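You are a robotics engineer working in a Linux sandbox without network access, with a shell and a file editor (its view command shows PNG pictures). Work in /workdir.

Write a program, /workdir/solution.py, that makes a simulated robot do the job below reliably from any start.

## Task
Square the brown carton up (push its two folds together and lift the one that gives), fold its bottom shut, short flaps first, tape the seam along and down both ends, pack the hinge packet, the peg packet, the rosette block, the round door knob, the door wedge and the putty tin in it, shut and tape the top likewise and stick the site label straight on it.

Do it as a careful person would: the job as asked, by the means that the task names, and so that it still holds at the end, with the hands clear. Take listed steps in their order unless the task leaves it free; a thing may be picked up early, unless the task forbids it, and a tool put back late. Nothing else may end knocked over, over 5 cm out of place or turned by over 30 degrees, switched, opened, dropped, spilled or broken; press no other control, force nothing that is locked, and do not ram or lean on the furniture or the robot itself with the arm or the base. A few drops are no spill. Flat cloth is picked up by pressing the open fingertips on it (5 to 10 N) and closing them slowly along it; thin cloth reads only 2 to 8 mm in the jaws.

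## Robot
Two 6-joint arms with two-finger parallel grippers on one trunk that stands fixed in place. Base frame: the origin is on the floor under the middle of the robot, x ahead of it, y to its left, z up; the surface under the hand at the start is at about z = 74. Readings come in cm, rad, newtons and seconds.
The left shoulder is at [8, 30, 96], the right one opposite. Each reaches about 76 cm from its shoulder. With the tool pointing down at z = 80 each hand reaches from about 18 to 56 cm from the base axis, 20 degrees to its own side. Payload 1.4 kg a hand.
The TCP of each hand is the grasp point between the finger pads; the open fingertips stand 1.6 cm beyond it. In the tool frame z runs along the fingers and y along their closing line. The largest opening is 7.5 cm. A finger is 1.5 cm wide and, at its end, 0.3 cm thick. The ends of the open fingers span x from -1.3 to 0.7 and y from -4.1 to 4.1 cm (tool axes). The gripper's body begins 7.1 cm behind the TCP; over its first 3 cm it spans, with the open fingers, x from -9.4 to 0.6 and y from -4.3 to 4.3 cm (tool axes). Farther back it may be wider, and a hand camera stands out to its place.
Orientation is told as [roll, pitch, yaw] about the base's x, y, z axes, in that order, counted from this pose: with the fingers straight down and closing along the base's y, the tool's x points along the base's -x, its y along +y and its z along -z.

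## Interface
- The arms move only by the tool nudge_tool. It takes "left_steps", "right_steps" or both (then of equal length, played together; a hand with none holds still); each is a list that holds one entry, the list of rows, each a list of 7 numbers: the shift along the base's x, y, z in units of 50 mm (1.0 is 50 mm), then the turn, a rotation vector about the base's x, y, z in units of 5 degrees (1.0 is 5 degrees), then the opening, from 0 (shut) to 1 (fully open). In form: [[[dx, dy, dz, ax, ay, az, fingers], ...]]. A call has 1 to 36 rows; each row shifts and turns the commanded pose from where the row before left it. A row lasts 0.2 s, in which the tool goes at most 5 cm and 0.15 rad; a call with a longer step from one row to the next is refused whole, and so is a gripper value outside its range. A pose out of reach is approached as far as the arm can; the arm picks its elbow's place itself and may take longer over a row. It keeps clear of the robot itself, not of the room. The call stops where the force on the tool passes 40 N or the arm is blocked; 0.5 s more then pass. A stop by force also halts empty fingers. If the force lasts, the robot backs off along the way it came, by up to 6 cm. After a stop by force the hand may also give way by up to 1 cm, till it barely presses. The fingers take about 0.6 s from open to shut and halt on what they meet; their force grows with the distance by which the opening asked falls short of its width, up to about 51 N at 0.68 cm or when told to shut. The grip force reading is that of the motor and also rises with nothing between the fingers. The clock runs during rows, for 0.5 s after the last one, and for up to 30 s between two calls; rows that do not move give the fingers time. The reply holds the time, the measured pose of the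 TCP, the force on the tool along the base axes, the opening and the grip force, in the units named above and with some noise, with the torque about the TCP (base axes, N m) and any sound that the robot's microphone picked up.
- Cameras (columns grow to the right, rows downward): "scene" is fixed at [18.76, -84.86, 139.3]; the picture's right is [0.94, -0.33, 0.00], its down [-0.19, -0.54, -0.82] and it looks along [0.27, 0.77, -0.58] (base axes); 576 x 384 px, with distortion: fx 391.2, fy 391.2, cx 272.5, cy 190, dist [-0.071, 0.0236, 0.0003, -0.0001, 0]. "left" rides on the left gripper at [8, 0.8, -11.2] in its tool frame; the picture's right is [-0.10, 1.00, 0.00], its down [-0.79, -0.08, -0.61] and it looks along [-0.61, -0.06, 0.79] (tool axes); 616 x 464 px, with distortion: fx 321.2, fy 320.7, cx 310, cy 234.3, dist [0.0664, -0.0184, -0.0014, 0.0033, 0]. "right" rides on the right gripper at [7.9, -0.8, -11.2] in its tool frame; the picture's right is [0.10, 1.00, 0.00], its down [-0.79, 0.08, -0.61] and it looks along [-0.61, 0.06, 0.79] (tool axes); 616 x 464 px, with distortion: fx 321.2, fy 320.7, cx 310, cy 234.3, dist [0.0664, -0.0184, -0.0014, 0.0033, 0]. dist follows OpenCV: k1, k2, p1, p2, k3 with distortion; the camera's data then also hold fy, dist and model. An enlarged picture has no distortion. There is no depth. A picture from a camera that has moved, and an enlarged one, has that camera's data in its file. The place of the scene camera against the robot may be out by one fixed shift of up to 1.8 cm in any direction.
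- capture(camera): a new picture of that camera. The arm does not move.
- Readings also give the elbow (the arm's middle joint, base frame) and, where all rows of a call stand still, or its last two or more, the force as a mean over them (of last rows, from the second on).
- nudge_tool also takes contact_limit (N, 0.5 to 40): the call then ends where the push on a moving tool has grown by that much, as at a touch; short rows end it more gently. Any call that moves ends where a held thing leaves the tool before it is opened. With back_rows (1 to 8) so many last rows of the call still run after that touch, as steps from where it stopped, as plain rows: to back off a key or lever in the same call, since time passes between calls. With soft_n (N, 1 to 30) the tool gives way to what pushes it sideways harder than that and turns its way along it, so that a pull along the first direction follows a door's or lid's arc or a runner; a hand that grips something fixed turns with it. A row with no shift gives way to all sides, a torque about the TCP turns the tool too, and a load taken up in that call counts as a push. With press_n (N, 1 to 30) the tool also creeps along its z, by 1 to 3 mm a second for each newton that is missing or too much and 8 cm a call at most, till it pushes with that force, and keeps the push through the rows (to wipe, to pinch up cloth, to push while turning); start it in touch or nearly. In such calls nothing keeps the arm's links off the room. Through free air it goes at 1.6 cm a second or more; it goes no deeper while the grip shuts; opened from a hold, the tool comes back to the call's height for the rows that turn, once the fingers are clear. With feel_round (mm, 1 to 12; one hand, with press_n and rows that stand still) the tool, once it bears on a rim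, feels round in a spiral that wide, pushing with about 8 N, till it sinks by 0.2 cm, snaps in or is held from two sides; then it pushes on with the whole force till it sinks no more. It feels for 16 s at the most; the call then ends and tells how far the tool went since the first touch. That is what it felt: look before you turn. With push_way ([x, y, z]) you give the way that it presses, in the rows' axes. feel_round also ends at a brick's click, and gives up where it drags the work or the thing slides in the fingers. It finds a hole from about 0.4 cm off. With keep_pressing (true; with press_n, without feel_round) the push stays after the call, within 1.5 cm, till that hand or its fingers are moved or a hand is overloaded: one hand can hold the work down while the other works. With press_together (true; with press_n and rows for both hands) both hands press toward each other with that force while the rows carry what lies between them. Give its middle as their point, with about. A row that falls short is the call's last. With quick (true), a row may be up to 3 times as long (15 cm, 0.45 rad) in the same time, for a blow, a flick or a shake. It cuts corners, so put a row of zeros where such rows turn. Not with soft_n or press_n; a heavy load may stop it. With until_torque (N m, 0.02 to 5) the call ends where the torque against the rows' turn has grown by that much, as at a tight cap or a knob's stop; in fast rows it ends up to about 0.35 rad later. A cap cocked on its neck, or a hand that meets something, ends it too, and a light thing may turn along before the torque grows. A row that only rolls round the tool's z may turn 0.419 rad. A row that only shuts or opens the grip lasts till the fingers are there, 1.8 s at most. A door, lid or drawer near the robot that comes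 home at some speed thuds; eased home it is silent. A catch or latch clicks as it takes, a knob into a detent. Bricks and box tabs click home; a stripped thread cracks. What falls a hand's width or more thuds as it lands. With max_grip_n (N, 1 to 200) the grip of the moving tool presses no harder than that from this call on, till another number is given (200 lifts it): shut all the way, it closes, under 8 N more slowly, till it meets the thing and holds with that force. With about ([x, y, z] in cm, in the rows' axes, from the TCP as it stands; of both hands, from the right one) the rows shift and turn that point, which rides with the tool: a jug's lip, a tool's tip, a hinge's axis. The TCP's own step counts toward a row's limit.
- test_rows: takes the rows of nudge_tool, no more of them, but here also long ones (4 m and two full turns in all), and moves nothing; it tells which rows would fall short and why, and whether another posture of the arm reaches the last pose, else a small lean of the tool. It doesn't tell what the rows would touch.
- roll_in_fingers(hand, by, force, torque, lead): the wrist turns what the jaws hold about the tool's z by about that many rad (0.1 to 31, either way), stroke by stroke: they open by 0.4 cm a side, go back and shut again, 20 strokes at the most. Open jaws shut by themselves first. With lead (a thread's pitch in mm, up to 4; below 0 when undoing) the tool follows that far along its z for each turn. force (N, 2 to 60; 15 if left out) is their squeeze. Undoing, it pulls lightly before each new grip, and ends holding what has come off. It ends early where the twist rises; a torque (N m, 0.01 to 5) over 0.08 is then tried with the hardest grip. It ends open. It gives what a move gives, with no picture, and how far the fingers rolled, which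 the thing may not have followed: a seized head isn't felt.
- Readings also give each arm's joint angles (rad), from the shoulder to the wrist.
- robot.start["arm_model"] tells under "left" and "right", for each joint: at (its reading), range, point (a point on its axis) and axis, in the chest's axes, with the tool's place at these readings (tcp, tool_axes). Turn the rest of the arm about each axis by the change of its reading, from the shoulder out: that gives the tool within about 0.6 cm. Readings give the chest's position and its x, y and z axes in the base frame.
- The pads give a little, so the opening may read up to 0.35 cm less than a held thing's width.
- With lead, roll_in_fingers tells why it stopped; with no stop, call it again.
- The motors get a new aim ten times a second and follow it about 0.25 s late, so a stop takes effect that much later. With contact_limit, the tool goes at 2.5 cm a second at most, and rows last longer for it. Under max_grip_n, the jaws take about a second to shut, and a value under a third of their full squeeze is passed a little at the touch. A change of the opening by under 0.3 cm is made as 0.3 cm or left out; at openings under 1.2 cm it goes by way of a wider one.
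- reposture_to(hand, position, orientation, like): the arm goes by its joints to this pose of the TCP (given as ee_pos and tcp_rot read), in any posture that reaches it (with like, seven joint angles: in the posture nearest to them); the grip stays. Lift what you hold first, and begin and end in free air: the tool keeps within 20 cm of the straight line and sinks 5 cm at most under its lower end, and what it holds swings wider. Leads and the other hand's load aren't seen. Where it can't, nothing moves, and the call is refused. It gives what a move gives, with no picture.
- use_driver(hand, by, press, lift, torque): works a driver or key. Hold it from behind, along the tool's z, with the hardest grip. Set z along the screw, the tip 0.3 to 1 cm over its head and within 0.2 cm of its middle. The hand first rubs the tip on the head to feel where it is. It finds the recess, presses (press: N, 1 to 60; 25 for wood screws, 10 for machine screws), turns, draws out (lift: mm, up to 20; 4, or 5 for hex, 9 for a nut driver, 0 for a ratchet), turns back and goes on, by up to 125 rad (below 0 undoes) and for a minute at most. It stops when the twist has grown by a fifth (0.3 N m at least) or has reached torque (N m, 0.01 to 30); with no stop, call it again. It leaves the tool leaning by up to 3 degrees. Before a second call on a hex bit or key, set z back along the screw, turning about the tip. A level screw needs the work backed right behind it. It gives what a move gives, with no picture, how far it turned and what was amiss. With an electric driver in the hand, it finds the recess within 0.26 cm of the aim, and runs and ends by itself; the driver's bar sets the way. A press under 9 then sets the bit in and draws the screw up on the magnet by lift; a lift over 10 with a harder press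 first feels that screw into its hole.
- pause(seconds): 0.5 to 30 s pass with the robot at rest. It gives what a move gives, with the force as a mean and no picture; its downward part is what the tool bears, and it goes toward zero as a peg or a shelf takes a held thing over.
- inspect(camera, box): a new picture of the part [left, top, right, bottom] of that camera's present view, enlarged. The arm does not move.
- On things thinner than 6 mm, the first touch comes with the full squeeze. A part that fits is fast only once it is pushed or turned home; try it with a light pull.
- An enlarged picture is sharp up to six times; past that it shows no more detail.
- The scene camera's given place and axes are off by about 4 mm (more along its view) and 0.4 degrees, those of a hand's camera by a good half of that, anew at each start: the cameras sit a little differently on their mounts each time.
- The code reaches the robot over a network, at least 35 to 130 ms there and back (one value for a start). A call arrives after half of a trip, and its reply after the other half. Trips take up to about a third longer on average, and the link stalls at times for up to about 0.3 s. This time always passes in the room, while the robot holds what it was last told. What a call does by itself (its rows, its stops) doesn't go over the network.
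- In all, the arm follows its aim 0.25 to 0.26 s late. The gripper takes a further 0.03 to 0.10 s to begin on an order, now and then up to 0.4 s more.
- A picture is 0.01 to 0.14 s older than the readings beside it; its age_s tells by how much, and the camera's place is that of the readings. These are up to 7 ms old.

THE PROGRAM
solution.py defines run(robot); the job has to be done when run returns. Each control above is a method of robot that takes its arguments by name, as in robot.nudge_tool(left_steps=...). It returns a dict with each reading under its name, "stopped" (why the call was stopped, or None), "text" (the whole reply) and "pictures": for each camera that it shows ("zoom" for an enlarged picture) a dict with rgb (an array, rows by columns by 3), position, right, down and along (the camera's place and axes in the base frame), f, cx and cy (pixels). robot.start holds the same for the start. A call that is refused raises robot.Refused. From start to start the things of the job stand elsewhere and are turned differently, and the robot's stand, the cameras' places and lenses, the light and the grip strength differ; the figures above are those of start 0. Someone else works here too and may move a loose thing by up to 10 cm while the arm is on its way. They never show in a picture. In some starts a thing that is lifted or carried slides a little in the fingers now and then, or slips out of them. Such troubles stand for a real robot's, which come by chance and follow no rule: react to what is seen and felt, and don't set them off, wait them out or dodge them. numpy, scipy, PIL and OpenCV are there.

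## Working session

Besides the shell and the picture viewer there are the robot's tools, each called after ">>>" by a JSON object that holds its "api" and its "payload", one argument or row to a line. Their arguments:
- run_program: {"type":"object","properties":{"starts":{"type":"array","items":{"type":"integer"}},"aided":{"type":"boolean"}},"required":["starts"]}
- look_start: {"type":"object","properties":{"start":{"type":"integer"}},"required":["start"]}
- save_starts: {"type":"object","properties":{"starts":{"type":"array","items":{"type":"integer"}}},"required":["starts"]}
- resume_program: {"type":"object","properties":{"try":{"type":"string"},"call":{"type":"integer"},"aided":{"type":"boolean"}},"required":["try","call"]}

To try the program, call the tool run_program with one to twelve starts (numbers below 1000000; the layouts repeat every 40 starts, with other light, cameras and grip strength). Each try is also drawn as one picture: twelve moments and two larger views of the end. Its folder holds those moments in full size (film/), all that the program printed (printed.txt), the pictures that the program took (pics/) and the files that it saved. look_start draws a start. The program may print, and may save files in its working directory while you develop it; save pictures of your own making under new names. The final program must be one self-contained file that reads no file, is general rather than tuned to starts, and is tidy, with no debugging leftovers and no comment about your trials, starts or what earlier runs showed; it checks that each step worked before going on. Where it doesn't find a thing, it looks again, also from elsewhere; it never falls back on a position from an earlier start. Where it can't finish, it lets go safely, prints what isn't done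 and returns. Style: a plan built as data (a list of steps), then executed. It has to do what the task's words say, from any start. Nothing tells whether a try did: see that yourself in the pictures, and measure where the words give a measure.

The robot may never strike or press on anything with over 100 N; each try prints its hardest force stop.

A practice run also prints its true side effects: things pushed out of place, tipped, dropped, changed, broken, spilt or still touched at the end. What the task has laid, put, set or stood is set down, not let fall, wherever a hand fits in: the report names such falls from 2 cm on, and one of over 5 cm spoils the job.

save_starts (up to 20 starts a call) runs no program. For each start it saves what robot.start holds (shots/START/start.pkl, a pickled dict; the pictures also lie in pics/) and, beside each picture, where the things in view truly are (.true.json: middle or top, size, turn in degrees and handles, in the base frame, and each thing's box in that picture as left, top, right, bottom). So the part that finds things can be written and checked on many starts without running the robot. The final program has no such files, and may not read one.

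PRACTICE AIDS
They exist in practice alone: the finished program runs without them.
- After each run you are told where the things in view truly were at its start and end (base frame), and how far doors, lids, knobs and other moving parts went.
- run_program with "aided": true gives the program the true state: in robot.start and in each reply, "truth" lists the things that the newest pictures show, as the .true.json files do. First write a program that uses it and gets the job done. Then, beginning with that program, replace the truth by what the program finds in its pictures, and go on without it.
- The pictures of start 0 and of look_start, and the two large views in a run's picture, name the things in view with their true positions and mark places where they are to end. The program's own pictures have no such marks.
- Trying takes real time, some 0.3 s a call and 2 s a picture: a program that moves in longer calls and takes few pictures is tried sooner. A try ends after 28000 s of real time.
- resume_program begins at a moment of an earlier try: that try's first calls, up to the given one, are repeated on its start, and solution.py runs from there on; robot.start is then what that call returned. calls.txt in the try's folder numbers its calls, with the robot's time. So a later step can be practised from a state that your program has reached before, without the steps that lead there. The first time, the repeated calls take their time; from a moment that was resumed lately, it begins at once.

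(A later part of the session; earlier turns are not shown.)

>>> {"api": "resume_program", "payload": {
  "try": "081_start1",
  "call": 362,
  "aided": true
}}

```text
start 1: the program ran to its end; ended at 835 s after 8 calls; force stops 0; side effects: none; picture: runs/085_start1/film.png
truly, at the start (base frame, cm): brown carton middle [51.4, 7.5, 74.2], turned -82.0 degrees; hinge packet middle [55.8, 35.1, 75.4], turned 174.0 degrees; brown carton inside top [47.0, 6.9, 82.8], turned -82.0 degrees; peg packet middle [41.8, 29.2, 75.7], turned 12.0 degrees; rosette block middle [58.8, 25.9, 75.2], turned -161.0 degrees; round door knob middle [71.4, 27.9, 75.9], turned -109.0 degrees; door wedge middle [66.3, 39.3, 75.5], turned -24.0 degrees; putty tin middle [47.2, 49.9, 75.7], turned 116.0 degrees; site label middle [51.7, -48.6, 81.5], turned -111.0 degrees; brown carton front bottom flap middle [42.1, 6.2, 74.2], turned to 0.0 degrees (shut 90.0, open 0.0); brown carton back bottom flap middle [44.5, -10.6, 75.2], turned to 0.0 degrees (shut 90.0, open 0.0); brown carton left bottom flap middle [42.0, 9.8, 74.9], turned to 0.0 degrees (shut 90.0, open 0.0); brown carton right bottom flap middle [45.4, -14.0, 74.5], turned to -0.0 degrees (shut 90.0, open 0.0); brown carton back wall middle [53.8, -9.3, 75.2], turned to 178.0 degrees (shut 90.0, open 0.0); brown carton left wall middle [50.9, 11.0, 74.9], turned to 2.0 degrees (shut 90.0, open 0.0); brown carton front top flap middle [60.7, 8.8, 74.2], turned to 0.0 degrees (shut 90.0, open 0.0)
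truly, at the end (base frame, cm): brown carton middle [34.4, -0.8, 79.2], turned 91.0 degrees; peg packet middle [45.8, -2.0, 76.3], turned -87.0 degrees; round door knob middle [45.5, -0.6, 79.9], turned 179.0 degrees; door wedge middle [46.5, -8.9, 78.1], turned -86.0 degrees; putty tin middle [39.7, -1.4, 79.0], turned 28.0 degrees; site label middle [51.7, -48.6, 81.5], turned -111.0 degrees; brown carton front top flap middle [34.4, -0.8, 88.6], turned to 0.4 degrees (shut 90.0, open 0.0); brown carton left top flap middle [43.1, -8.5, 85.7], turned to 66.0 degrees (shut 90.0, open 0.0); brown carton right top flap middle [43.1, 7.6, 83.6], turned to 93.9 degrees (shut 90.0, open 0.0); brown carton right wall middle [42.8, 11.9, 79.2], turned to 87.8 degrees (shut 90.0, open 0.0); brown carton left wall middle [43.4, -12.5, 79.2], turned to 87.8 degrees (shut 90.0, open 0.0); blue tape gun middle [39.6, -37.2, 76.9], turned 44.0 degrees; brown carton back top flap middle [51.7, 0.2, 88.6], turned to 0.1 degrees (shut 90.0, open 0.0); brown carton right bottom flap middle [43.1, 7.6, 74.5], turned to 89.7 degrees (shut 90.0, open 0.0); brown carton left bottom flap middle [43.1, -8.2, 74.5], turned to 89.7 degrees (shut 90.0, open 0.0); brown carton back wall middle [51.8, 0.2, 79.2], turned to 92.2 degrees (shut 90.0, open 0.0)
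truly, parts that move: brown carton front bottom flap turns from 90 (shut) to 0 (open) degrees: 0 at the start, 0 to 90.3 on the way, 90.1 at the end; brown carton back bottom flap turns from 90 (shut) to 0 (open) degrees: 0 at the start, 0 to 90.1 on the way, 90 at the end; brown carton left bottom flap turns from 90 (shut) to 0 (open) degrees: 0 at the start, 0 to 92.3 on the way, 89.7 at the end; brown carton right bottom flap turns from 90 (shut) to 0 (open) degrees: -0 at the start, -0 to 91.3 on the way, 89.7 at the end; brown carton back wall turns from 90 (shut) to 0 (open) degrees: 178 at the start, 92.2 to 178 on the way, 92.2 at the end; brown carton left wall turns from 90 (shut) to 0 (open) degrees: 2 at the start, 2 to 87.8 on the way, 87.8 at the end; brown carton front top flap turns from 90 (shut) to 0 (open) degrees: 0 at the start, 0 to 0.7 on the way, 0.4 at the end; brown carton right top flap turns from 90 (shut) to 0 (open) degrees: -1 at the start, -1 to 153.6 on the way, 93.9 at the end
```

```bash
cd /workdir; cat > dev/t.sh <<'E'
#!/bin/bash
# compact tape log
cd /workdir/runs; n=${1:-$(ls | tail -1 | cut -c1-3)}; for d in ${n}_start${2:-*}; do echo "#### $d"; sed -n '/take_gun/,$p' $d/log.txt | grep -v "seen gun\|<swivel\|<taken\|<over\|<laid\|<cut\|== .*take_gun" | sed 's/ skew=.*//; s/t=.*roller/r/; s/ P \[.*//; s/   !! t=[0-9]* heard://; s/ || $//' | cut -c1-130 | awk '/^\[ ?-?[0-9]/{printf " read %s",$0; next}/^ (rip|snap)/{printf "%s",$0; next}{printf "\n%s",$0}' | tr -s ' '; done
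E
chmod +x dev/t.sh; dev/t.sh | head -70
```

```text
#### 085_start1
```

```bash
cd /workdir && wc -l src/*.py dev/*.py dev/*.sh && cat dev/x2.py && cat dev/aid.py
```

```text
   340 src/a_base.py
   207 src/b_calib.py
   255 src/c_room.py
   139 src/d_fit.py
   181 src/d_see.py
   281 src/e_carton.py
    63 src/f_turn.py
   248 src/g_tape.py
   165 src/h_pack.py
    75 dev/aid.py
    69 dev/ba.py
    41 dev/bb.py
    58 dev/bc.py
    27 dev/c1.py
    19 dev/cal_test.py
    40 dev/col.py
    57 dev/dry.py
    21 dev/dv.py
    19 dev/e1.py
    19 dev/e10.py
    15 dev/e11.py
    33 dev/e12.py
     8 dev/e13.py
    23 dev/e14.py
    32 dev/e2.py
    25 dev/e3.py
    37 dev/e4.py
    29 dev/e5.py
    31 dev/e6.py
    22 dev/e7.py
     4 dev/e8.py
    19 dev/e9.py
    10 dev/ed.py
    17 dev/geo.py
    25 dev/lay.py
    17 dev/lays.py
   452 dev/lib.py
    53 dev/off.py
     7 dev/r.py
    96 dev/s1.py
    39 dev/s2.py
    30 dev/s3.py
    31 dev/s3_old.py
    37 dev/sq.py
    35 dev/sq2.py
    52 dev/t1.py
    23 dev/tn.py
    77 dev/truth.py
     1 dev/x1.py
     3 dev/x2.py
     8 dev/x3.py
    18 dev/x4.py
    21 dev/x5.py
     2 dev/b.sh
     2 dev/c.sh
     3 dev/l.sh
     2 dev/last.sh
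     2 dev/mk.sh
    13 dev/p.sh
     3 dev/t.sh
     3 dev/v.sh
  3684 total
STRIP = [(take_gun, REVERSED), (lay_tape,), (cut_tape,), (lay_gun_by,)]
SEAM = [(fold_long_flaps,), *STRIP, (turn_round,), (hold_down,), *STRIP]
def run(robot): dev_play(robot, [(calibrate,), (take_stock,), (park_gun,), (bring_carton,), (square_up,), (stand_up,), (true_up,), (fold_short_flaps, 153, 3), *SEAM, (lay_over,), (stand_up,), *[(pack_one,)] * 6, (fold_short_flaps, 138, 30), *SEAM, (return_gun,)])


# ================================================================ DEV ONLY
import builtins, copy, glob, pickle, time, traceback
np.set_printoptions(precision=2, suppress=True, linewidth=170, legacy='1.25')
DRY = globals().get('DRY', False)
LOG = open('log.txt', 'w')
import sys, types
SOL = sys.modules['sol'] = types.ModuleType('sol')
for _c in (Thing, Carton): _c.__module__ = 'sol'; setattr(SOL, _c.__name__, _c)
def note(*a):
    builtins.print(*[round(float(v), 2) if isinstance(v, (float, np.floating)) else v for v in a], file=LOG, flush=True)
class Proxy:
    def __init__(s, robot):
        s.robot, s.start, s.Refused = robot, robot.start, robot.Refused
        s.truth, s.fresh, s.calls, s.last, s.t, s.reply = {}, {}, 0, 0, robot.start['t'], robot.start
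        s.take(robot.start)
    def take(s, r):
        if r.get('truth'):
            s.fresh = {t['name']: t for t in r['truth']}; s.truth.update(s.fresh)
        if 'left_ee_pos' in r:
            s.t, s.last, s.reply = r['t'], s.calls, r
            odd = [l for l in r['text'].split('\n') if l and not l.startswith(('t:', 'left_', 'right_', 'chest', 'stops so far', 'left joints allow', 'right joints allow'))]
            if odd: note('   !! t=%.0f' % s.t, ' | '.join(odd)[:240], '||', r['stopped'] or '')
        return r
    def __getattr__(s, name):
        def call(**k):
            s.calls += 1
            return s.take(getattr(s.robot, name)(**k))
        return call
VIEWS = []
class DevBot(Bot):
    def look(b, camera):
        v = Bot.look(b, camera)
        v.truth, v.t, v.tag, v.sum = b.robot.fresh, b.robot.t, b.known.get('tag'), int(v.rgb.sum())
        VIEWS.append(v)
        for old in VIEWS[22:-8]: old.maps = {}
        return v
    def solve(b, hand, p, R, opening):
        if DRY: DRY(b, hand, p, R, opening)
        return Bot.solve(b, hand, p, R, opening) if not DRY else joints(hand, p, R)[0]
def show(b, tag='', hands=HANDS):
    if DRY: return
    for h in hands:
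        a = b.arm[h]; p, R = a.pose(); r = b.robot.reply
        note(f"[{tag}] t={b.robot.t:.0f} {h[0]} p={p.round(1)} dp={(p - a.aim[0]).round(1)} dR={np.degrees(rotvec(R @ a.aim[1].T)).round(0)} P={a.felt().round(1)} op={a.opening} q={np.degrees(a.angles()).round().astype(int)} lag={np.degrees(joints(h, *a.sent)[0] + a.offset - a.angles()).round().astype(int)}")
def light(v):
    w = copy.copy(v); w.rgb = w.free = w.maps = None; w.shape = v.rgb.shape if v.rgb is not None else v.shape
    return w.__dict__
def dev_play(robot, plan):
    P = Proxy(robot); b = DevBot(P); first = 0; snaps = {}
    if P.t > .2:
        found = [(abs(t - P.t) + sum(norm(v['at'][h] - b.arm[h].read_at[0]) for h in HANDS), -i, t, f)
                 for i, f in enumerate(sorted(glob.glob('/workdir/runs/*/index.pkl'))) for t, v in pickle.load(open(f, 'rb')).items()]
        gap, _, t, f = min(found); S = pickle.load(open(f.replace('index', 'state'), 'rb'))[t]
        note('resumed', f, t, gap, S['name'])
        for h in HANDS: b.arm[h].__dict__.update(S['arms'][h])
        b.known, first, P.calls, P.truth = S['known'], S['k'] + 1, S['call'], {**S['truth'], **P.truth}
        b.things = S['things']
        first = globals().get('FIRST', first)
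    try:
        for k, (step, *args) in list(enumerate(plan))[first:]:
            b.known['tag'] = step.__name__; t0 = time.process_time()
            step(b, *args)
            note(f'== {k} {step.__name__} t={P.t:.1f} call={P.last} cpu={time.process_time() - t0:.0f}')
            if DRY: DRY(b, None, step.__name__); continue
            known = {n: v for n, v in b.known.items() if n not in ('survey', 'last views')}
            snaps[P.t] = copy.deepcopy(dict(at={h: b.arm[h].read_at[0] for h in HANDS}, arms={h: b.arm[h].__dict__ for h in HANDS}, known=known, things=b.things, k=k, name=step.__name__, call=P.last, truth=P.truth))
    except Exception as e:
        note('FAILED in', k, step.__name__, 't=%.0f' % P.t, repr(e), '' if isinstance(e, Trouble) else traceback.format_exc()[-600:], '|', ' < '.join(f'{f.name}:{f.lineno}' for f in traceback.extract_tb(e.__traceback__)[:0:-1]))
        if DRY: builtins.print('FAILED in', step.__name__, traceback.format_exc()[-700:] if not isinstance(e, Trouble) else e)
        else: show(b, 'fail'); P.capture(camera='scene')
    if not DRY:
        pickle.dump(snaps, open('state.pkl', 'wb')); pickle.dump({t: dict(at=v['at']) for t, v in snaps.items()}, open('index.pkl', 'wb'))
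        pickle.dump(dict(views=[light(v) for v in VIEWS], truth=P.truth, offset={h: b.arm[h].offset for h in HANDS}), open('views.pkl', 'wb'))
```

```bash
cd /workdir && cat src/a_base.py
```

```text
"""Makes up a flat carton, packs it, tapes it shut and labels it, with two arms.

Lengths are in cm, angles in degrees (joint angles in rad), forces in N; all in the base frame.
"""
import re
from functools import cache

import cv2
import numpy as np
from scipy.sparse import coo_matrix
from scipy.sparse.csgraph import connected_components
from scipy.spatial.distance import cdist
from scipy.spatial.transform import Rotation

TABLE = 74.0
HANDS = ('left', 'right')
SIDE = {'left': 1.0, 'right': -1.0}
X, Y, Z = np.eye(3)
NONE = np.zeros(3)
DOWN = np.diag([-1.0, 1.0, -1.0])


class Trouble(Exception):
    """A step did not give what it should."""


def require(condition, message):
    if not condition:
        raise Trouble(message)


# ---------------------------------------------------------------- geometry

def vec(*values):
    return np.array(values, float)


def norm(v):
    return np.linalg.norm(v, axis=-1)


def unit(v):
    return np.asarray(v, float) / norm(v)


def sin(degrees):
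    return np.sin(np.radians(degrees))


def cos(degrees):
    return np.cos(np.radians(degrees))


def wrap(degrees, period=360):
    return (degrees + period / 2) % period - period / 2


def heading(v):
    return np.degrees(np.arctan2(v[1], v[0]))


def level(p, z):
    return vec(p[0], p[1], z)


def spin(v):
    """Rotation matrix of a rotation vector."""
    return cv2.Rodrigues(np.asarray(v, float))[0]


def rotvec(R):
    return Rotation.from_matrix(R).as_rotvec()


def turn(axis, degrees):
    return spin(unit(axis) * np.radians(degrees))


def rpy(roll=0.0, pitch=0.0, yaw=0.0):
    """Tool axes, counted from fingers down; a negative pitch points them ahead."""
    return turn(Z, yaw) @ turn(Y, pitch) @ turn(X, roll) @ DOWN


def frame(z, y):
    x = unit(np.cross(y, z))
    return np.column_stack([x, np.cross(unit(z), x), unit(z)])


def tip(p, R):
    """The TCP for fingertips at p."""
    return p - 1.6 * R[:, 2]


# ---------------------------------------------------------------- the arms

LIMITS = np.array([[-2.58, 3.01], [-1.53, 2.05], [0.04, 3.05], [-1.53, 1.53], [0.04, 3.10], [-2.05, 2.05]])
STIFFNESS = vec(80, 80, 80, 11, 10, 10)
SLACK = vec(0.007, 0.020, 0.017, 0.017, 0.013, 0.013)
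WRIST = vec(4.4, 0, 16.63)


def chain(hand, q):
    """Tool position and axes, and each joint's point and axis, at the joint angles q."""
    s = SIDE[hand]
    axes = [-s * Z, Y, Y, Y, s * X, s * Z]
    links = [vec(6, 30 * s, 96), 2 * X, 26.4 * Z, vec(24.5, 0, 6.0), -7.4 * Z, NONE]
    p, R, points, ways = NONE, np.eye(3), [], []
    for link, axis, angle in zip(links, axes, q - vec(0, 0, 1, 1, 1, 0) * np.pi / 2):
        p = p + R @ link
        points.append(p)
        ways.append(R @ axis)
        R = R @ spin(axis * angle)
    R = R @ DOWN
    return p + R @ WRIST, R, np.array(points), np.array(ways)


def joints(hand, p, R):
    """Joint angles for a tool pose, and their least distance from a limit (below 0: out of reach)."""
    s = SIDE[hand]
    w = p - R @ WRIST - vec(6, 30 * s, 96)
    azimuth = np.arctan2(w[1], w[0])
    L = spin(-azimuth * Z) @ R
    side = np.arcsin(np.clip(L[1, 2], -1, 1))
    pitch = (np.arctan2(-L[2, 2], L[0, 2]) + 2.0) % (2 * np.pi) - 2.0
    M = (spin((pitch - np.pi / 2) * Y) @ spin(side * X)).T @ L @ DOWN
    r, h = np.hypot(w[0], w[1]) - 2 - 7.4 * np.cos(pitch), w[2] + 7.4 * np.sin(pitch)
    d, upper, lower = np.hypot(r, h), 26.4, np.hypot(24.5, 6.0)
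    bend = np.arccos(np.clip((d * d - upper ** 2 - lower ** 2) / (2 * upper * lower), -1, 1))
    shoulder = np.arctan2(r, h) - np.arctan2(lower * np.sin(bend), upper + lower * np.cos(bend))
    elbow = bend + np.arctan2(6.0, 24.5)
    q = vec(-s * azimuth, shoulder, elbow, pitch - shoulder - elbow + np.pi / 2, np.pi / 2 + s * side,
            s * np.arctan2(M[1, 0], M[0, 0]))
    return q, min(np.min(q - LIMITS[:, 0]), np.min(LIMITS[:, 1] - q), (upper + lower - d) / 5)


def read_pose(reading, hand):
    return np.array(reading[hand + '_ee_pos']), rpy(*np.degrees(reading[hand + '_tcp_rot']))


class Arm:
    """One arm: where it is meant to be, and the command that brings its soft joints there."""

    def __init__(self, hand, reading):
        self.hand = hand
        self.offset, self.mount, self.table = np.zeros(6), np.zeros(6), None
        self.point = 1.2 * Z
        self.load = (0.0, NONE)
        self.held = np.zeros((0, 4))
        self.astray = False
        self.grip = min(1.0, reading[hand + '_opening'] / 7.5)
        self.read(reading)
        self.restart()

    def read(self, reading):
        self.read_at = read_pose(reading, self.hand)
        self.opening = reading[self.hand + '_opening']

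    def restart(self):
        """After a stop the robot's command is its present pose."""
        self.sent, self.aim = self.read_at, self.pose()
        self.way, self.bias, self.push = np.zeros(6), np.zeros(6), NONE

    def angles(self):
        return joints(self.hand, *self.read_at)[0] + self.offset

    def pose(self):
        return chain(self.hand, self.angles())[:2]

    def tips(self):
        p, R = self.pose()
        return p + 1.6 * R[:, 2]

    def idle(self):
        """The opening for a way through free air."""
        return 0 if len(self.held) else 1

    def levers(self, q, point):
        p, R, points, axes = chain(self.hand, q)
        return np.cross(axes, p + R @ point - points) / 100

    def felt(self):
        """The hand's push on its work, from how far the joints trail their command."""
        q = self.angles()
        lag = joints(self.hand, *self.sent)[0] + self.offset - q - SLACK * self.way
        torque = STIFFNESS * lag - self.levers(q, self.load[1])[:, 2] * self.load[0]
        weight = 1 / (STIFFNESS * SLACK + 0.2)
        return np.linalg.lstsq(self.levers(q, self.point) * weight[:, None], torque * weight, rcond=None)[0]

    def command(self, q, push):
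        """The pose to ask for; where a joint meets its limit, the others keep the work point in place."""
        torque = self.levers(q, self.point) @ push + self.levers(q, self.load[1])[:, 2] * self.load[0]
        wish = q - self.offset + SLACK * self.way + self.bias + torque / STIFFNESS
        held = np.clip(wish, LIMITS[:, 0], LIMITS[:, 1])
        if np.any(held != wish):
            levers = self.levers(q, self.point).T
            held[:3] += np.linalg.lstsq(levers[:, :3], levers @ (wish - held), rcond=0.08)[0]
        return chain(self.hand, held)[:2]


def swing(hand, start, end, lift=0.0):
    """Waypoints from one pose to another, evenly through the joints."""
    q0, q1 = joints(hand, *start)[0], joints(hand, *end)[0]
    count = int(np.abs(q1 - q0).max() / 0.12) + 1
    way = []
    for share in np.arange(1, count + 1) / count:
        p, R = chain(hand, q0 + (q1 - q0) * share)[:2]
        way.append((p + Z * lift * np.sin(np.pi * share), R))
    return way


def finely(poses, stages):
    """The stages, with as many between them as keep every row within the robot's longest step."""
    fine = []
    for stage in stages:
        steps = [(p - p0, rotvec(R @ R0.T)) for (p0, R0, *_), (p, R, _) in zip(poses, stage)]
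        count = max(int(max(norm(shift) / 4.9, norm(angle) / 0.147)) + 1 for shift, angle in steps)
        fine += [[(p - shift * rest, spin(-angle * rest) @ R, opening) for (p, R, opening), (shift, angle) in zip(stage, steps)]
                 for rest in np.arange(count)[::-1] / count]
        poses = stage
    return fine


def rows_of(start, goals):
    return [np.r_[(p - p0) / 5, np.degrees(rotvec(R @ R0.T)) / 5, opening].tolist()
            for (p0, R0, *_), (p, R, opening) in zip([start, *goals], goals)]


class Bot:
    """The robot, with its readings and pictures put right by what the survey has found."""

    def __init__(self, robot):
        self.robot = robot
        self.arm = {h: Arm(h, robot.start) for h in HANDS}
        self.left, self.right = self.arm['left'], self.arm['right']
        self.heard = ''
        self.known = {}
        self.things = {}

    def take(self, reply):
        for arm in self.arm.values():
            arm.read(reply)
        self.heard += ' '.join(line for line in reply['text'].split('\n') if 'heard' in line)
        return reply

    def wait(self, seconds):
        self.take(self.robot.pause(seconds=seconds))

    def send(self, goals, **options):
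        """Plays (position, axes, opening) goals for each hand; False if a touch or a block has cut them short."""
        arms, todo, mishaps = [self.arm[h] for h in goals], list(zip(*goals.values())), 0
        while todo:
            todo = finely([arm.sent for arm in arms], todo)
            size = int(np.ceil(len(todo) / np.ceil(len(todo) / 36)))
            rows = {arm.hand + '_steps': [rows_of(arm.sent, part)] for arm, part in zip(arms, zip(*todo[:size]))}
            reply = self.take(self.robot.nudge_tool(**rows, **options))
            short = 'out of reach' in reply['text']
            cut = re.search(r'row (\d+)', reply['stopped'] or reply['text']) if reply['stopped'] or short else None
            size = min(size, int(cut[1])) if cut else size
            for arm, (p, R, opening) in zip(arms, todo[size - 1]):
                arm.sent, arm.grip = arm.read_at if reply['stopped'] else (p, R), opening
                if short and f'{arm.hand} hand out of reach' in reply['text']:
                    arm.sent, arm.astray = arm.command(arm.angles(), arm.push), True
            mishaps += bool(cut)
            if mishaps > 8 or reply['stopped'] and 'left the tool' not in reply['stopped']:
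                for arm in arms:
                    arm.restart()
                return False
            todo = todo[size - bool(reply['stopped']):]
        return True

    def move(self, left=None, right=None, step=3.0, turn_step=0.11, rest=0, settle=0, **options):
        """Straight legs through waypoints (position, axes, opening, push); None keeps a value."""
        ways = {h: way for h, way in zip(HANDS, (left, right)) if way is not None}
        goals = {h: [] for h in ways}
        now = {h: (*self.arm[h].aim, self.arm[h].grip, self.arm[h].push) for h in ways}
        q = {h: joints(h, *self.arm[h].aim)[0] for h in ways}
        for k in range(max(len(way) for way in ways.values())):
            given = {h: (*(way[k] if k < len(way) else ()), *[None] * 4) for h, way in ways.items()}
            to = {h: [old if new is None else new for old, new in zip(now[h], given[h])] for h in ways}
            legs = {h: (to[h][0] - now[h][0], rotvec(to[h][1] @ now[h][1].T), to[h][3] - now[h][3]) for h in ways}
            count = max(int(max(norm(shift) / step, norm(angle) / turn_step, norm(push) / 2.5) - 1e-6) + 1
                        for shift, angle, push in legs.values())
            for h, (shift, angle, push) in legs.items():
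                arm = self.arm[h]
                for share in np.arange(1, count + 1) / count:
                    ahead = self.solve(h, now[h][0] + shift * share, spin(angle * share) @ now[h][1], to[h][2])
                    arm.way = np.clip(arm.way + (ahead - q[h]) / 0.002, -1, 1)
                    q[h] = ahead
                    goals[h].append((*arm.command(ahead, now[h][3] + push * share), to[h][2]))
            now = to
        for h in ways:
            goals[h] += goals[h][-1:] * rest
            self.arm[h].aim, self.arm[h].push = tuple(now[h][:2]), now[h][3]
        done = self.send(goals, **options)
        require(done or 'contact_limit' in options, 'a move was stopped')
        for _ in range(settle if done else 0):
            self.settle(ways)
        return done

    def regain(self):
        """In free air: gives a hand whose command is no longer known exactly a new one."""
        for arm in self.arm.values():
            if arm.astray and not norm(arm.push):
                p, R = arm.sent
                try:
                    self.take(self.robot.reposture_to(hand=arm.hand, position=p.tolist(),
                                                      orientation=Rotation.from_matrix(R @ DOWN).as_euler('xyz').tolist()))
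                    arm.astray = False
                except self.robot.Refused:
                    pass

    def solve(self, hand, p, R, opening):
        q, margin = joints(hand, p, R)
        require(margin > -0.12, f'the {hand} hand cannot reach {np.round(p)}')
        return q

    def settle(self, hands):
        """Takes out what friction has left between the aim and the readings."""
        goals = {}
        for h in hands:
            arm = self.arm[h]
            p, R = arm.pose()
            if norm(p - arm.aim[0]) > 0.12 or norm(rotvec(R @ arm.aim[1].T)) > 0.02:
                q = joints(h, *arm.aim)[0]
                gap = np.clip(q - arm.angles(), -0.05, 0.05)
                off = np.abs(gap) > 0.0015
                arm.bias = arm.bias + off * gap * np.where(gap * arm.way > 0, 0.9, 0.4)
                arm.way = np.where(off, np.sign(gap), arm.way)
                goals[h] = [(*arm.command(q, arm.push), arm.grip)] * 2
        if goals:
            require(self.send(goals), 'a move was stopped')

    def go(self, hand, *way, **options):
        return self.move(**{hand: way}, **options)

    def both(self, way_of, **options):
        return self.move(*(way_of(h) for h in HANDS), **options)

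    def look(self, hand):
        return View(hand, self.robot.capture(camera=hand)['pictures'][hand], self.arm)
```

```bash
cd /workdir && cat src/g_tape.py
```

```text
# ---------------------------------------------------------------- the tape gun

ROLLER, HANDLE, ROLL = vec(14.15, -5.05, 0), vec(-7, -1.7, 0.1), vec(3.4, 0.8, 0)
REVERSED = rpy(0, 0, 180)
GUN = np.array([(u, -1.7, 0, 1.9) for u in (-13.8, -11, -8, -5)]
               + [(*(ROLL + 2.8 * turn(Z, angle) @ X), 3.0) for angle in range(0, 360, 60)]
               + [(10, -3, 0, 2.9), (14.15, -5, 1.5, 1.4), (14.15, -5, -1.5, 1.4)])


def hold_of(gun, grip, up=0.0):
    return gun.centre + gun.axes @ HANDLE + up * Z, gun.axes @ grip


def carrying_grip(home):
    """The fingers point the farther ahead, the farther away the gun belongs."""
    return rpy(0, np.interp(home.centre[0], [40, 52], [-12, -35]), 0)


def taping_place(bot):
    """A little to the right of the work place, as far as the feeder leaves room for the gun."""
    places = [bot.known['work place'] + y * Y for y in (-5, -4, -3, -2, -1)]
    return max(places, key=lambda place: min(4.0, bot.things['feeder'].distance(place + vec(0, -17.6, 9))))


def parking_place(bot):
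    """A free place where the gun lies across the right arm, so that the hand can take it either way round."""
    place = taping_place(bot)
    flat = bot.things['carton'].block()
    fixed = [bot.things['feeder'], Thing((30, 34, 27), place + 2 * Y)]
    lying = fixed + [Thing(flat.size + vec(0, 4, 0), middle, yaw) for middle, yaw in ((flat.centre, flat.yaw), (squaring_place(bot), flat.yaw / 2))]
    choices = []
    for radius in range(18, 49, 2):
        for bearing in range(-80, 40, 4):
            for across in (-110, -100, -90, -80, -70, 70, 80, 90, 100, 110):
                axes = turn(Z, bearing + across)
                gun = Thing(SIZES['gun'], vec(6, -30, 0) + turn(Z, bearing) @ X * radius - axes @ HANDLE, bearing + across, name='gun')
                spheres = moved(GUN, gun.centre, axes)
                on_table = min(spheres[4:, 0].min() - bot.known['edges'][0], spheres[4:, 1].min() - bot.known['edges'][1])
                choices.append((min(room(spheres, lying), on_table + 1, 5.0), gun))
    best = (-np.inf, None)
    for free, gun in sorted(choices, key=lambda c: (-c[0], norm(c[1].centre - bot.things['gun'].centre))):
        if free <= best[0]:
            break
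        poses = [hold_of(gun, grip, up) for grip in (carrying_grip(bot.things['gun']), REVERSED) for up in (0, 8)]
        hands = [PLATFORM, fixed[0], Thing((17.4, 24.4, 19.2), place)]
        if reach('right', poses) > 0.08:
            free = min(free, *(1 + room(body('right', joints('right', *pose)[0], 5)[:-3], hands) for pose in poses))
            best = max(best, (free, gun), key=lambda choice: choice[0])
    require(best[0] > 0.5, 'there is no room to lay the tape gun by')
    note('park', best[0], best[1].centre, best[1].yaw)
    return best[1]


def hold_gun(bot, shift, axes):
    arm, bot.known['gun in hand'] = bot.right, (shift, axes)
    arm.held, arm.load, arm.point = moved(GUN, shift, axes), (4.2, shift + axes @ X), shift + axes @ ROLLER


def take_gun(bot, grip):
    def plan():
        p, R = hold_of(bot.things['gun'], grip)
        return dict(right=(p - 5 * R[:, 2] + 2 * Z, R, 1)), p, R

    find(bot, 'gun', hands=['right'])
    _, p, R = approach(bot, 'gun', plan)
    gun, arm = bot.things['gun'], bot.right
    bot.known['target'] = 'gun'
    bot.go('right', (p - 3.5 * R[:, 2], R, 0.8), settle=1)
    bot.go('right', (p,), step=1, settle=1)
    bot.go('right', (None, None, 0), rest=4)
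    require(1.5 < arm.opening < 2.9, 'the handle of the tape gun is not in the fingers')
    p, R = arm.pose()
    shift, axes = R.T @ (gun.centre - p), grip.T
    shift[1] = -(axes @ HANDLE)[1]
    hold_gun(bot, shift, axes)
    del bot.things['gun']
    spy_gun(bot, 'taken')
    bot.go('right', (arm.aim[0] + 9 * Z,), step=2)


def gun_pose(bot, point, at, axes):
    """The tool pose that brings a point of the held gun to a place, with the gun's axes as given."""
    shift, held = bot.known['gun in hand']
    R = axes @ held.T
    return at - axes @ point - R @ shift, R


def lay_gun(bot, gun):
    arm = bot.right
    p, R = gun_pose(bot, NONE, gun.centre, gun.axes)
    travel(bot, right=(p + 9 * Z, R, 0))
    bot.go('right', (p + 3 * Z,), settle=1)
    spy_gun(bot, 'over')
    bot.go('right', (p,), step=0.6, rest=1)
    arm.held, arm.load, arm.point = np.zeros((0, 4)), (0.0, NONE), 1.2 * Z
    bot.go('right', (None, None, 0.7), rest=3)
    bot.go('right', (p - 5 * R[:, 2] + 2 * Z,))
    bot.things['gun'] = gun
    spy_gun(bot, 'laid')


def park_gun(bot):
    bot.known['home of the gun'], bot.known['parking place'] = bot.things['gun'], parking_place(bot)
    take_gun(bot, carrying_grip(bot.things['gun']))
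    lay_gun(bot, bot.known['parking place'])


def return_gun(bot):
    home = bot.known['home of the gun']
    take_gun(bot, carrying_grip(home))
    lay_gun(bot, home)
    gun = find(bot, 'gun', hands=['right'])
    require(norm(gun.centre - home.centre) < 4 and abs(wrap(gun.yaw - home.yaw)) < 20, 'the tape gun is not back in its place')


def hold_down(bot):
    """The left hand presses on both long flaps, near the left end of the seam."""
    box = bot.things['carton']
    R = end_on(box.axes[:, 1], 40)
    p = tip(box.centre + 8.5 * box.axes[:, 1] + (WALL + CARD) * Z, R)
    travel(bot, left=(p + 4 * Z, R, 0.65))
    bot.go('left', (p + Z,), (p,), (None, None, None, -16 * Z), step=1)


def rolling(bot, y, z, lean, push=NONE):
    """The waypoint with the gun's roller so far along the seam from its middle, and so high over it."""
    box = bot.things['carton']
    along = box.axes[:, 1]
    u, v = along * sin(lean) - Z * cos(lean), -along * cos(lean) - Z * sin(lean)
    at = box.centre + y * along + (WALL + CARD + z) * Z
    return *gun_pose(bot, ROLLER, at, np.column_stack([u, v, np.cross(u, v)])), 0, push


def roller_at(bot):
    """How far beside the seam, along it from its middle and over it the readings put the roller."""
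    box, (p, R) = bot.things['carton'], bot.right.pose()
    return (p + R @ bot.right.point - box.centre) @ box.axes - (WALL + CARD) * Z


def sight_roller(bot):
    """The left camera sees the roller between its fingers; that tells how the gun has shifted in the other hand."""
    view, (p, R), (shift, axes) = bot.look('left'), bot.right.pose(), bot.known['gun in hand']
    steps = np.arange(-60, 61) / 10
    grid = p + R @ (bot.right.point + steps[:, None, None] * axes[:, 0] + steps[:, None] * axes[:, 2])
    like = likeness(tones(view.sample(view.rgb, grid)) - view.table, 'orange').astype(np.float32)
    roller = np.pad(np.ones((25, 47), np.float32), ((0, 8), (8, 8)), constant_values=-1)
    match = cv2.matchTemplate(like, roller, cv2.TM_CCORR) / roller.size
    row, column = np.unravel_index(match.argmax(), match.shape)
    lower, aside = steps[row + 12], steps[column + 31]
    note('   sight', match.max(), lower, aside); spy_gun(bot, 'sight'); note(roller_at(bot))
    if match.max() > 0.4:
        F = turn(axes[:, 1], -np.degrees(aside / (ROLLER - HANDLE)[0]))
        hold_gun(bot, F @ shift + lower * axes[:, 0], F @ axes)


def start_tape(bot, aside):
    """Rolls up the right end wall, over the edge and on to the middle of the seam. True if the tape has stuck."""
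    across, along, _ = bot.things['carton'].axes.T

    def roll(*stages, **options):
        ways = [rolling(bot, *stage) for stage in stages]
        bot.go('right', *[(p + (aside + drift) * across, *rest) for p, *rest in ways], **options)
        spy_gun(bot, 'roll'); note(roller_at(bot))
        return roller_at(bot) - aside * X

    drift, bot.heard = 0.0, ''
    roll((-15, -6.4, 8), step=1.5, settle=2)
    drift -= 0.6 * roll((-13.4, -6.4, 8), (-13.4, -6.2, 8, 6 * along), step=0.5, rest=1)[0]
    x, wall, _ = roll((-13.4, -3, 8, 6 * along), step=0.6)
    for height in np.arange(-2, 4, 0.8) if 'rip' in bot.heard else ():
        drift -= 0.4 * x
        x, y, z = roll((-13.4, height, 8, 5.5 * along), step=0.4)
        if y > wall + 1.8:
            drift = 0.0
            roll((y + 0.5, z - 0.3, 6, 1.5 * along - 3 * Z), (y + 1.5, 1.2, 3, 1.5 * along - 8 * Z), step=0.5)
            bot.heard = ''
            if abs(roll((-1, 1.2, 0, along - 8 * Z), step=0.8)[1] + 1) < 3 and 'rip' in bot.heard:
                return True
            break
    _, y, z = roller_at(bot)
    roll((y, z, 5), (y - 2, z + 0.5, 5), (y - 2.5, 4, 5), (-16, 4, 8), step=1)
    return False


def lay_tape(bot):
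    """Rolls a strip up the right end wall and along the whole seam; the left hand makes way once the tape holds."""
    along = bot.things['carton'].axes[:, 1]
    travel(bot, right=rolling(bot, -16, 4, 8)[:3])
    for aside in (0, 0, -1.5, 1.5):
        bot.go('right', rolling(bot, -15.5, 3.2, 8), settle=1)
        require(bot.right.opening > 1.5, 'the tape gun has slipped from the fingers')
        sight_roller(bot)
        if start_tape(bot, aside):
            break
    else:
        raise Trouble('the tape does not stick')
    p, R = bot.left.aim
    bot.go('left', (None, None, None, NONE), (p + 3 * Z,), step=1)
    bot.go('left', (p + 5 * Z + 10 * along,), *swing('left', (p + 5 * Z + 10 * along, R), posture('left', ASIDE), 3), step=4.5)
    stages = (10.5, 1.2, 5, along - 8 * Z), (11.7, 1.2, 8, along - 6 * Z), (13, 1.4, 10)
    bot.go('right', *[rolling(bot, *stage) for stage in stages], step=1)
    spy_gun(bot, 'end')


def cut_tape(bot):
    """Lowers the roller beyond the far edge till the blade behind it meets the tape."""
    bot.heard = ''
    for y, lean in ((14.6, 10), (15.6, 20), (14.2, 25)):
        bot.go('right', rolling(bot, y, 1.5, lean), step=1)
        for z in np.arange(-0.8, -5, -0.8):
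            if 'snap' not in bot.heard:
                bot.go('right', rolling(bot, y, z, lean), step=0.5, rest=1)
                spy_gun(bot, 'cut')
        bot.go('right', rolling(bot, y, 1.5, lean), step=1)
        if 'snap' in bot.heard:
            break
    require('snap' in bot.heard, 'the tape is not cut')
    bot.go('right', rolling(bot, 15, 5, 5), rolling(bot, -12, 7, 0), step=4)


def taped(bot, views, points, across):
    """The share of the points on the carton at which some picture shows tape, which is less blue than the card beside it."""
    found = np.zeros(len(points), bool)
    for view in views:
        spots = np.array([points + aside * across for aside in (-6, -0.4, 0.4, 6)])
        shown = (view.sample(view.free, spots) > 250).all(0)
        shown &= first_hit(view.eye, points, bot.things['carton'].shape()[0]) > 0.985
        blue = tones(view.sample(view.rgb, spots))[..., 2]
        found |= shown & (blue[[1, 2]].max(0) < blue[[0, 3]].mean(0) - 0.15)
        note('   tape', view.camera, np.where(shown, (blue[[1, 2]].max(0) - blue[[0, 3]].mean(0)) * 100, 99).round().astype(int))
    return found.mean()


def lay_gun_by(bot):
    """Lays the gun down and looks whether the strip runs up the right end and along the seam."""
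    lay_gun(bot, bot.known['parking place'])
    bot.things['carton'] = bot.things['carton'].but(upper=[90] * 4)
    box = find(bot, 'carton')
    views, (across, along, _) = bot.known['last views'], box.axes.T
    top = box.centre + (WALL + CARD) * Z
    end = top - (LONG + CARD) * along
    require(taped(bot, views, line(end - Z, end - 4 * Z, 6), across) > 0.8, 'the tape is not down the end of the carton')
    require(taped(bot, views, line(end + along, top + 9 * along, 20), across) > 0.9, 'the tape is not along the seam')


ASIDE = (-50, -15, 115, 65, 90, -20)
```

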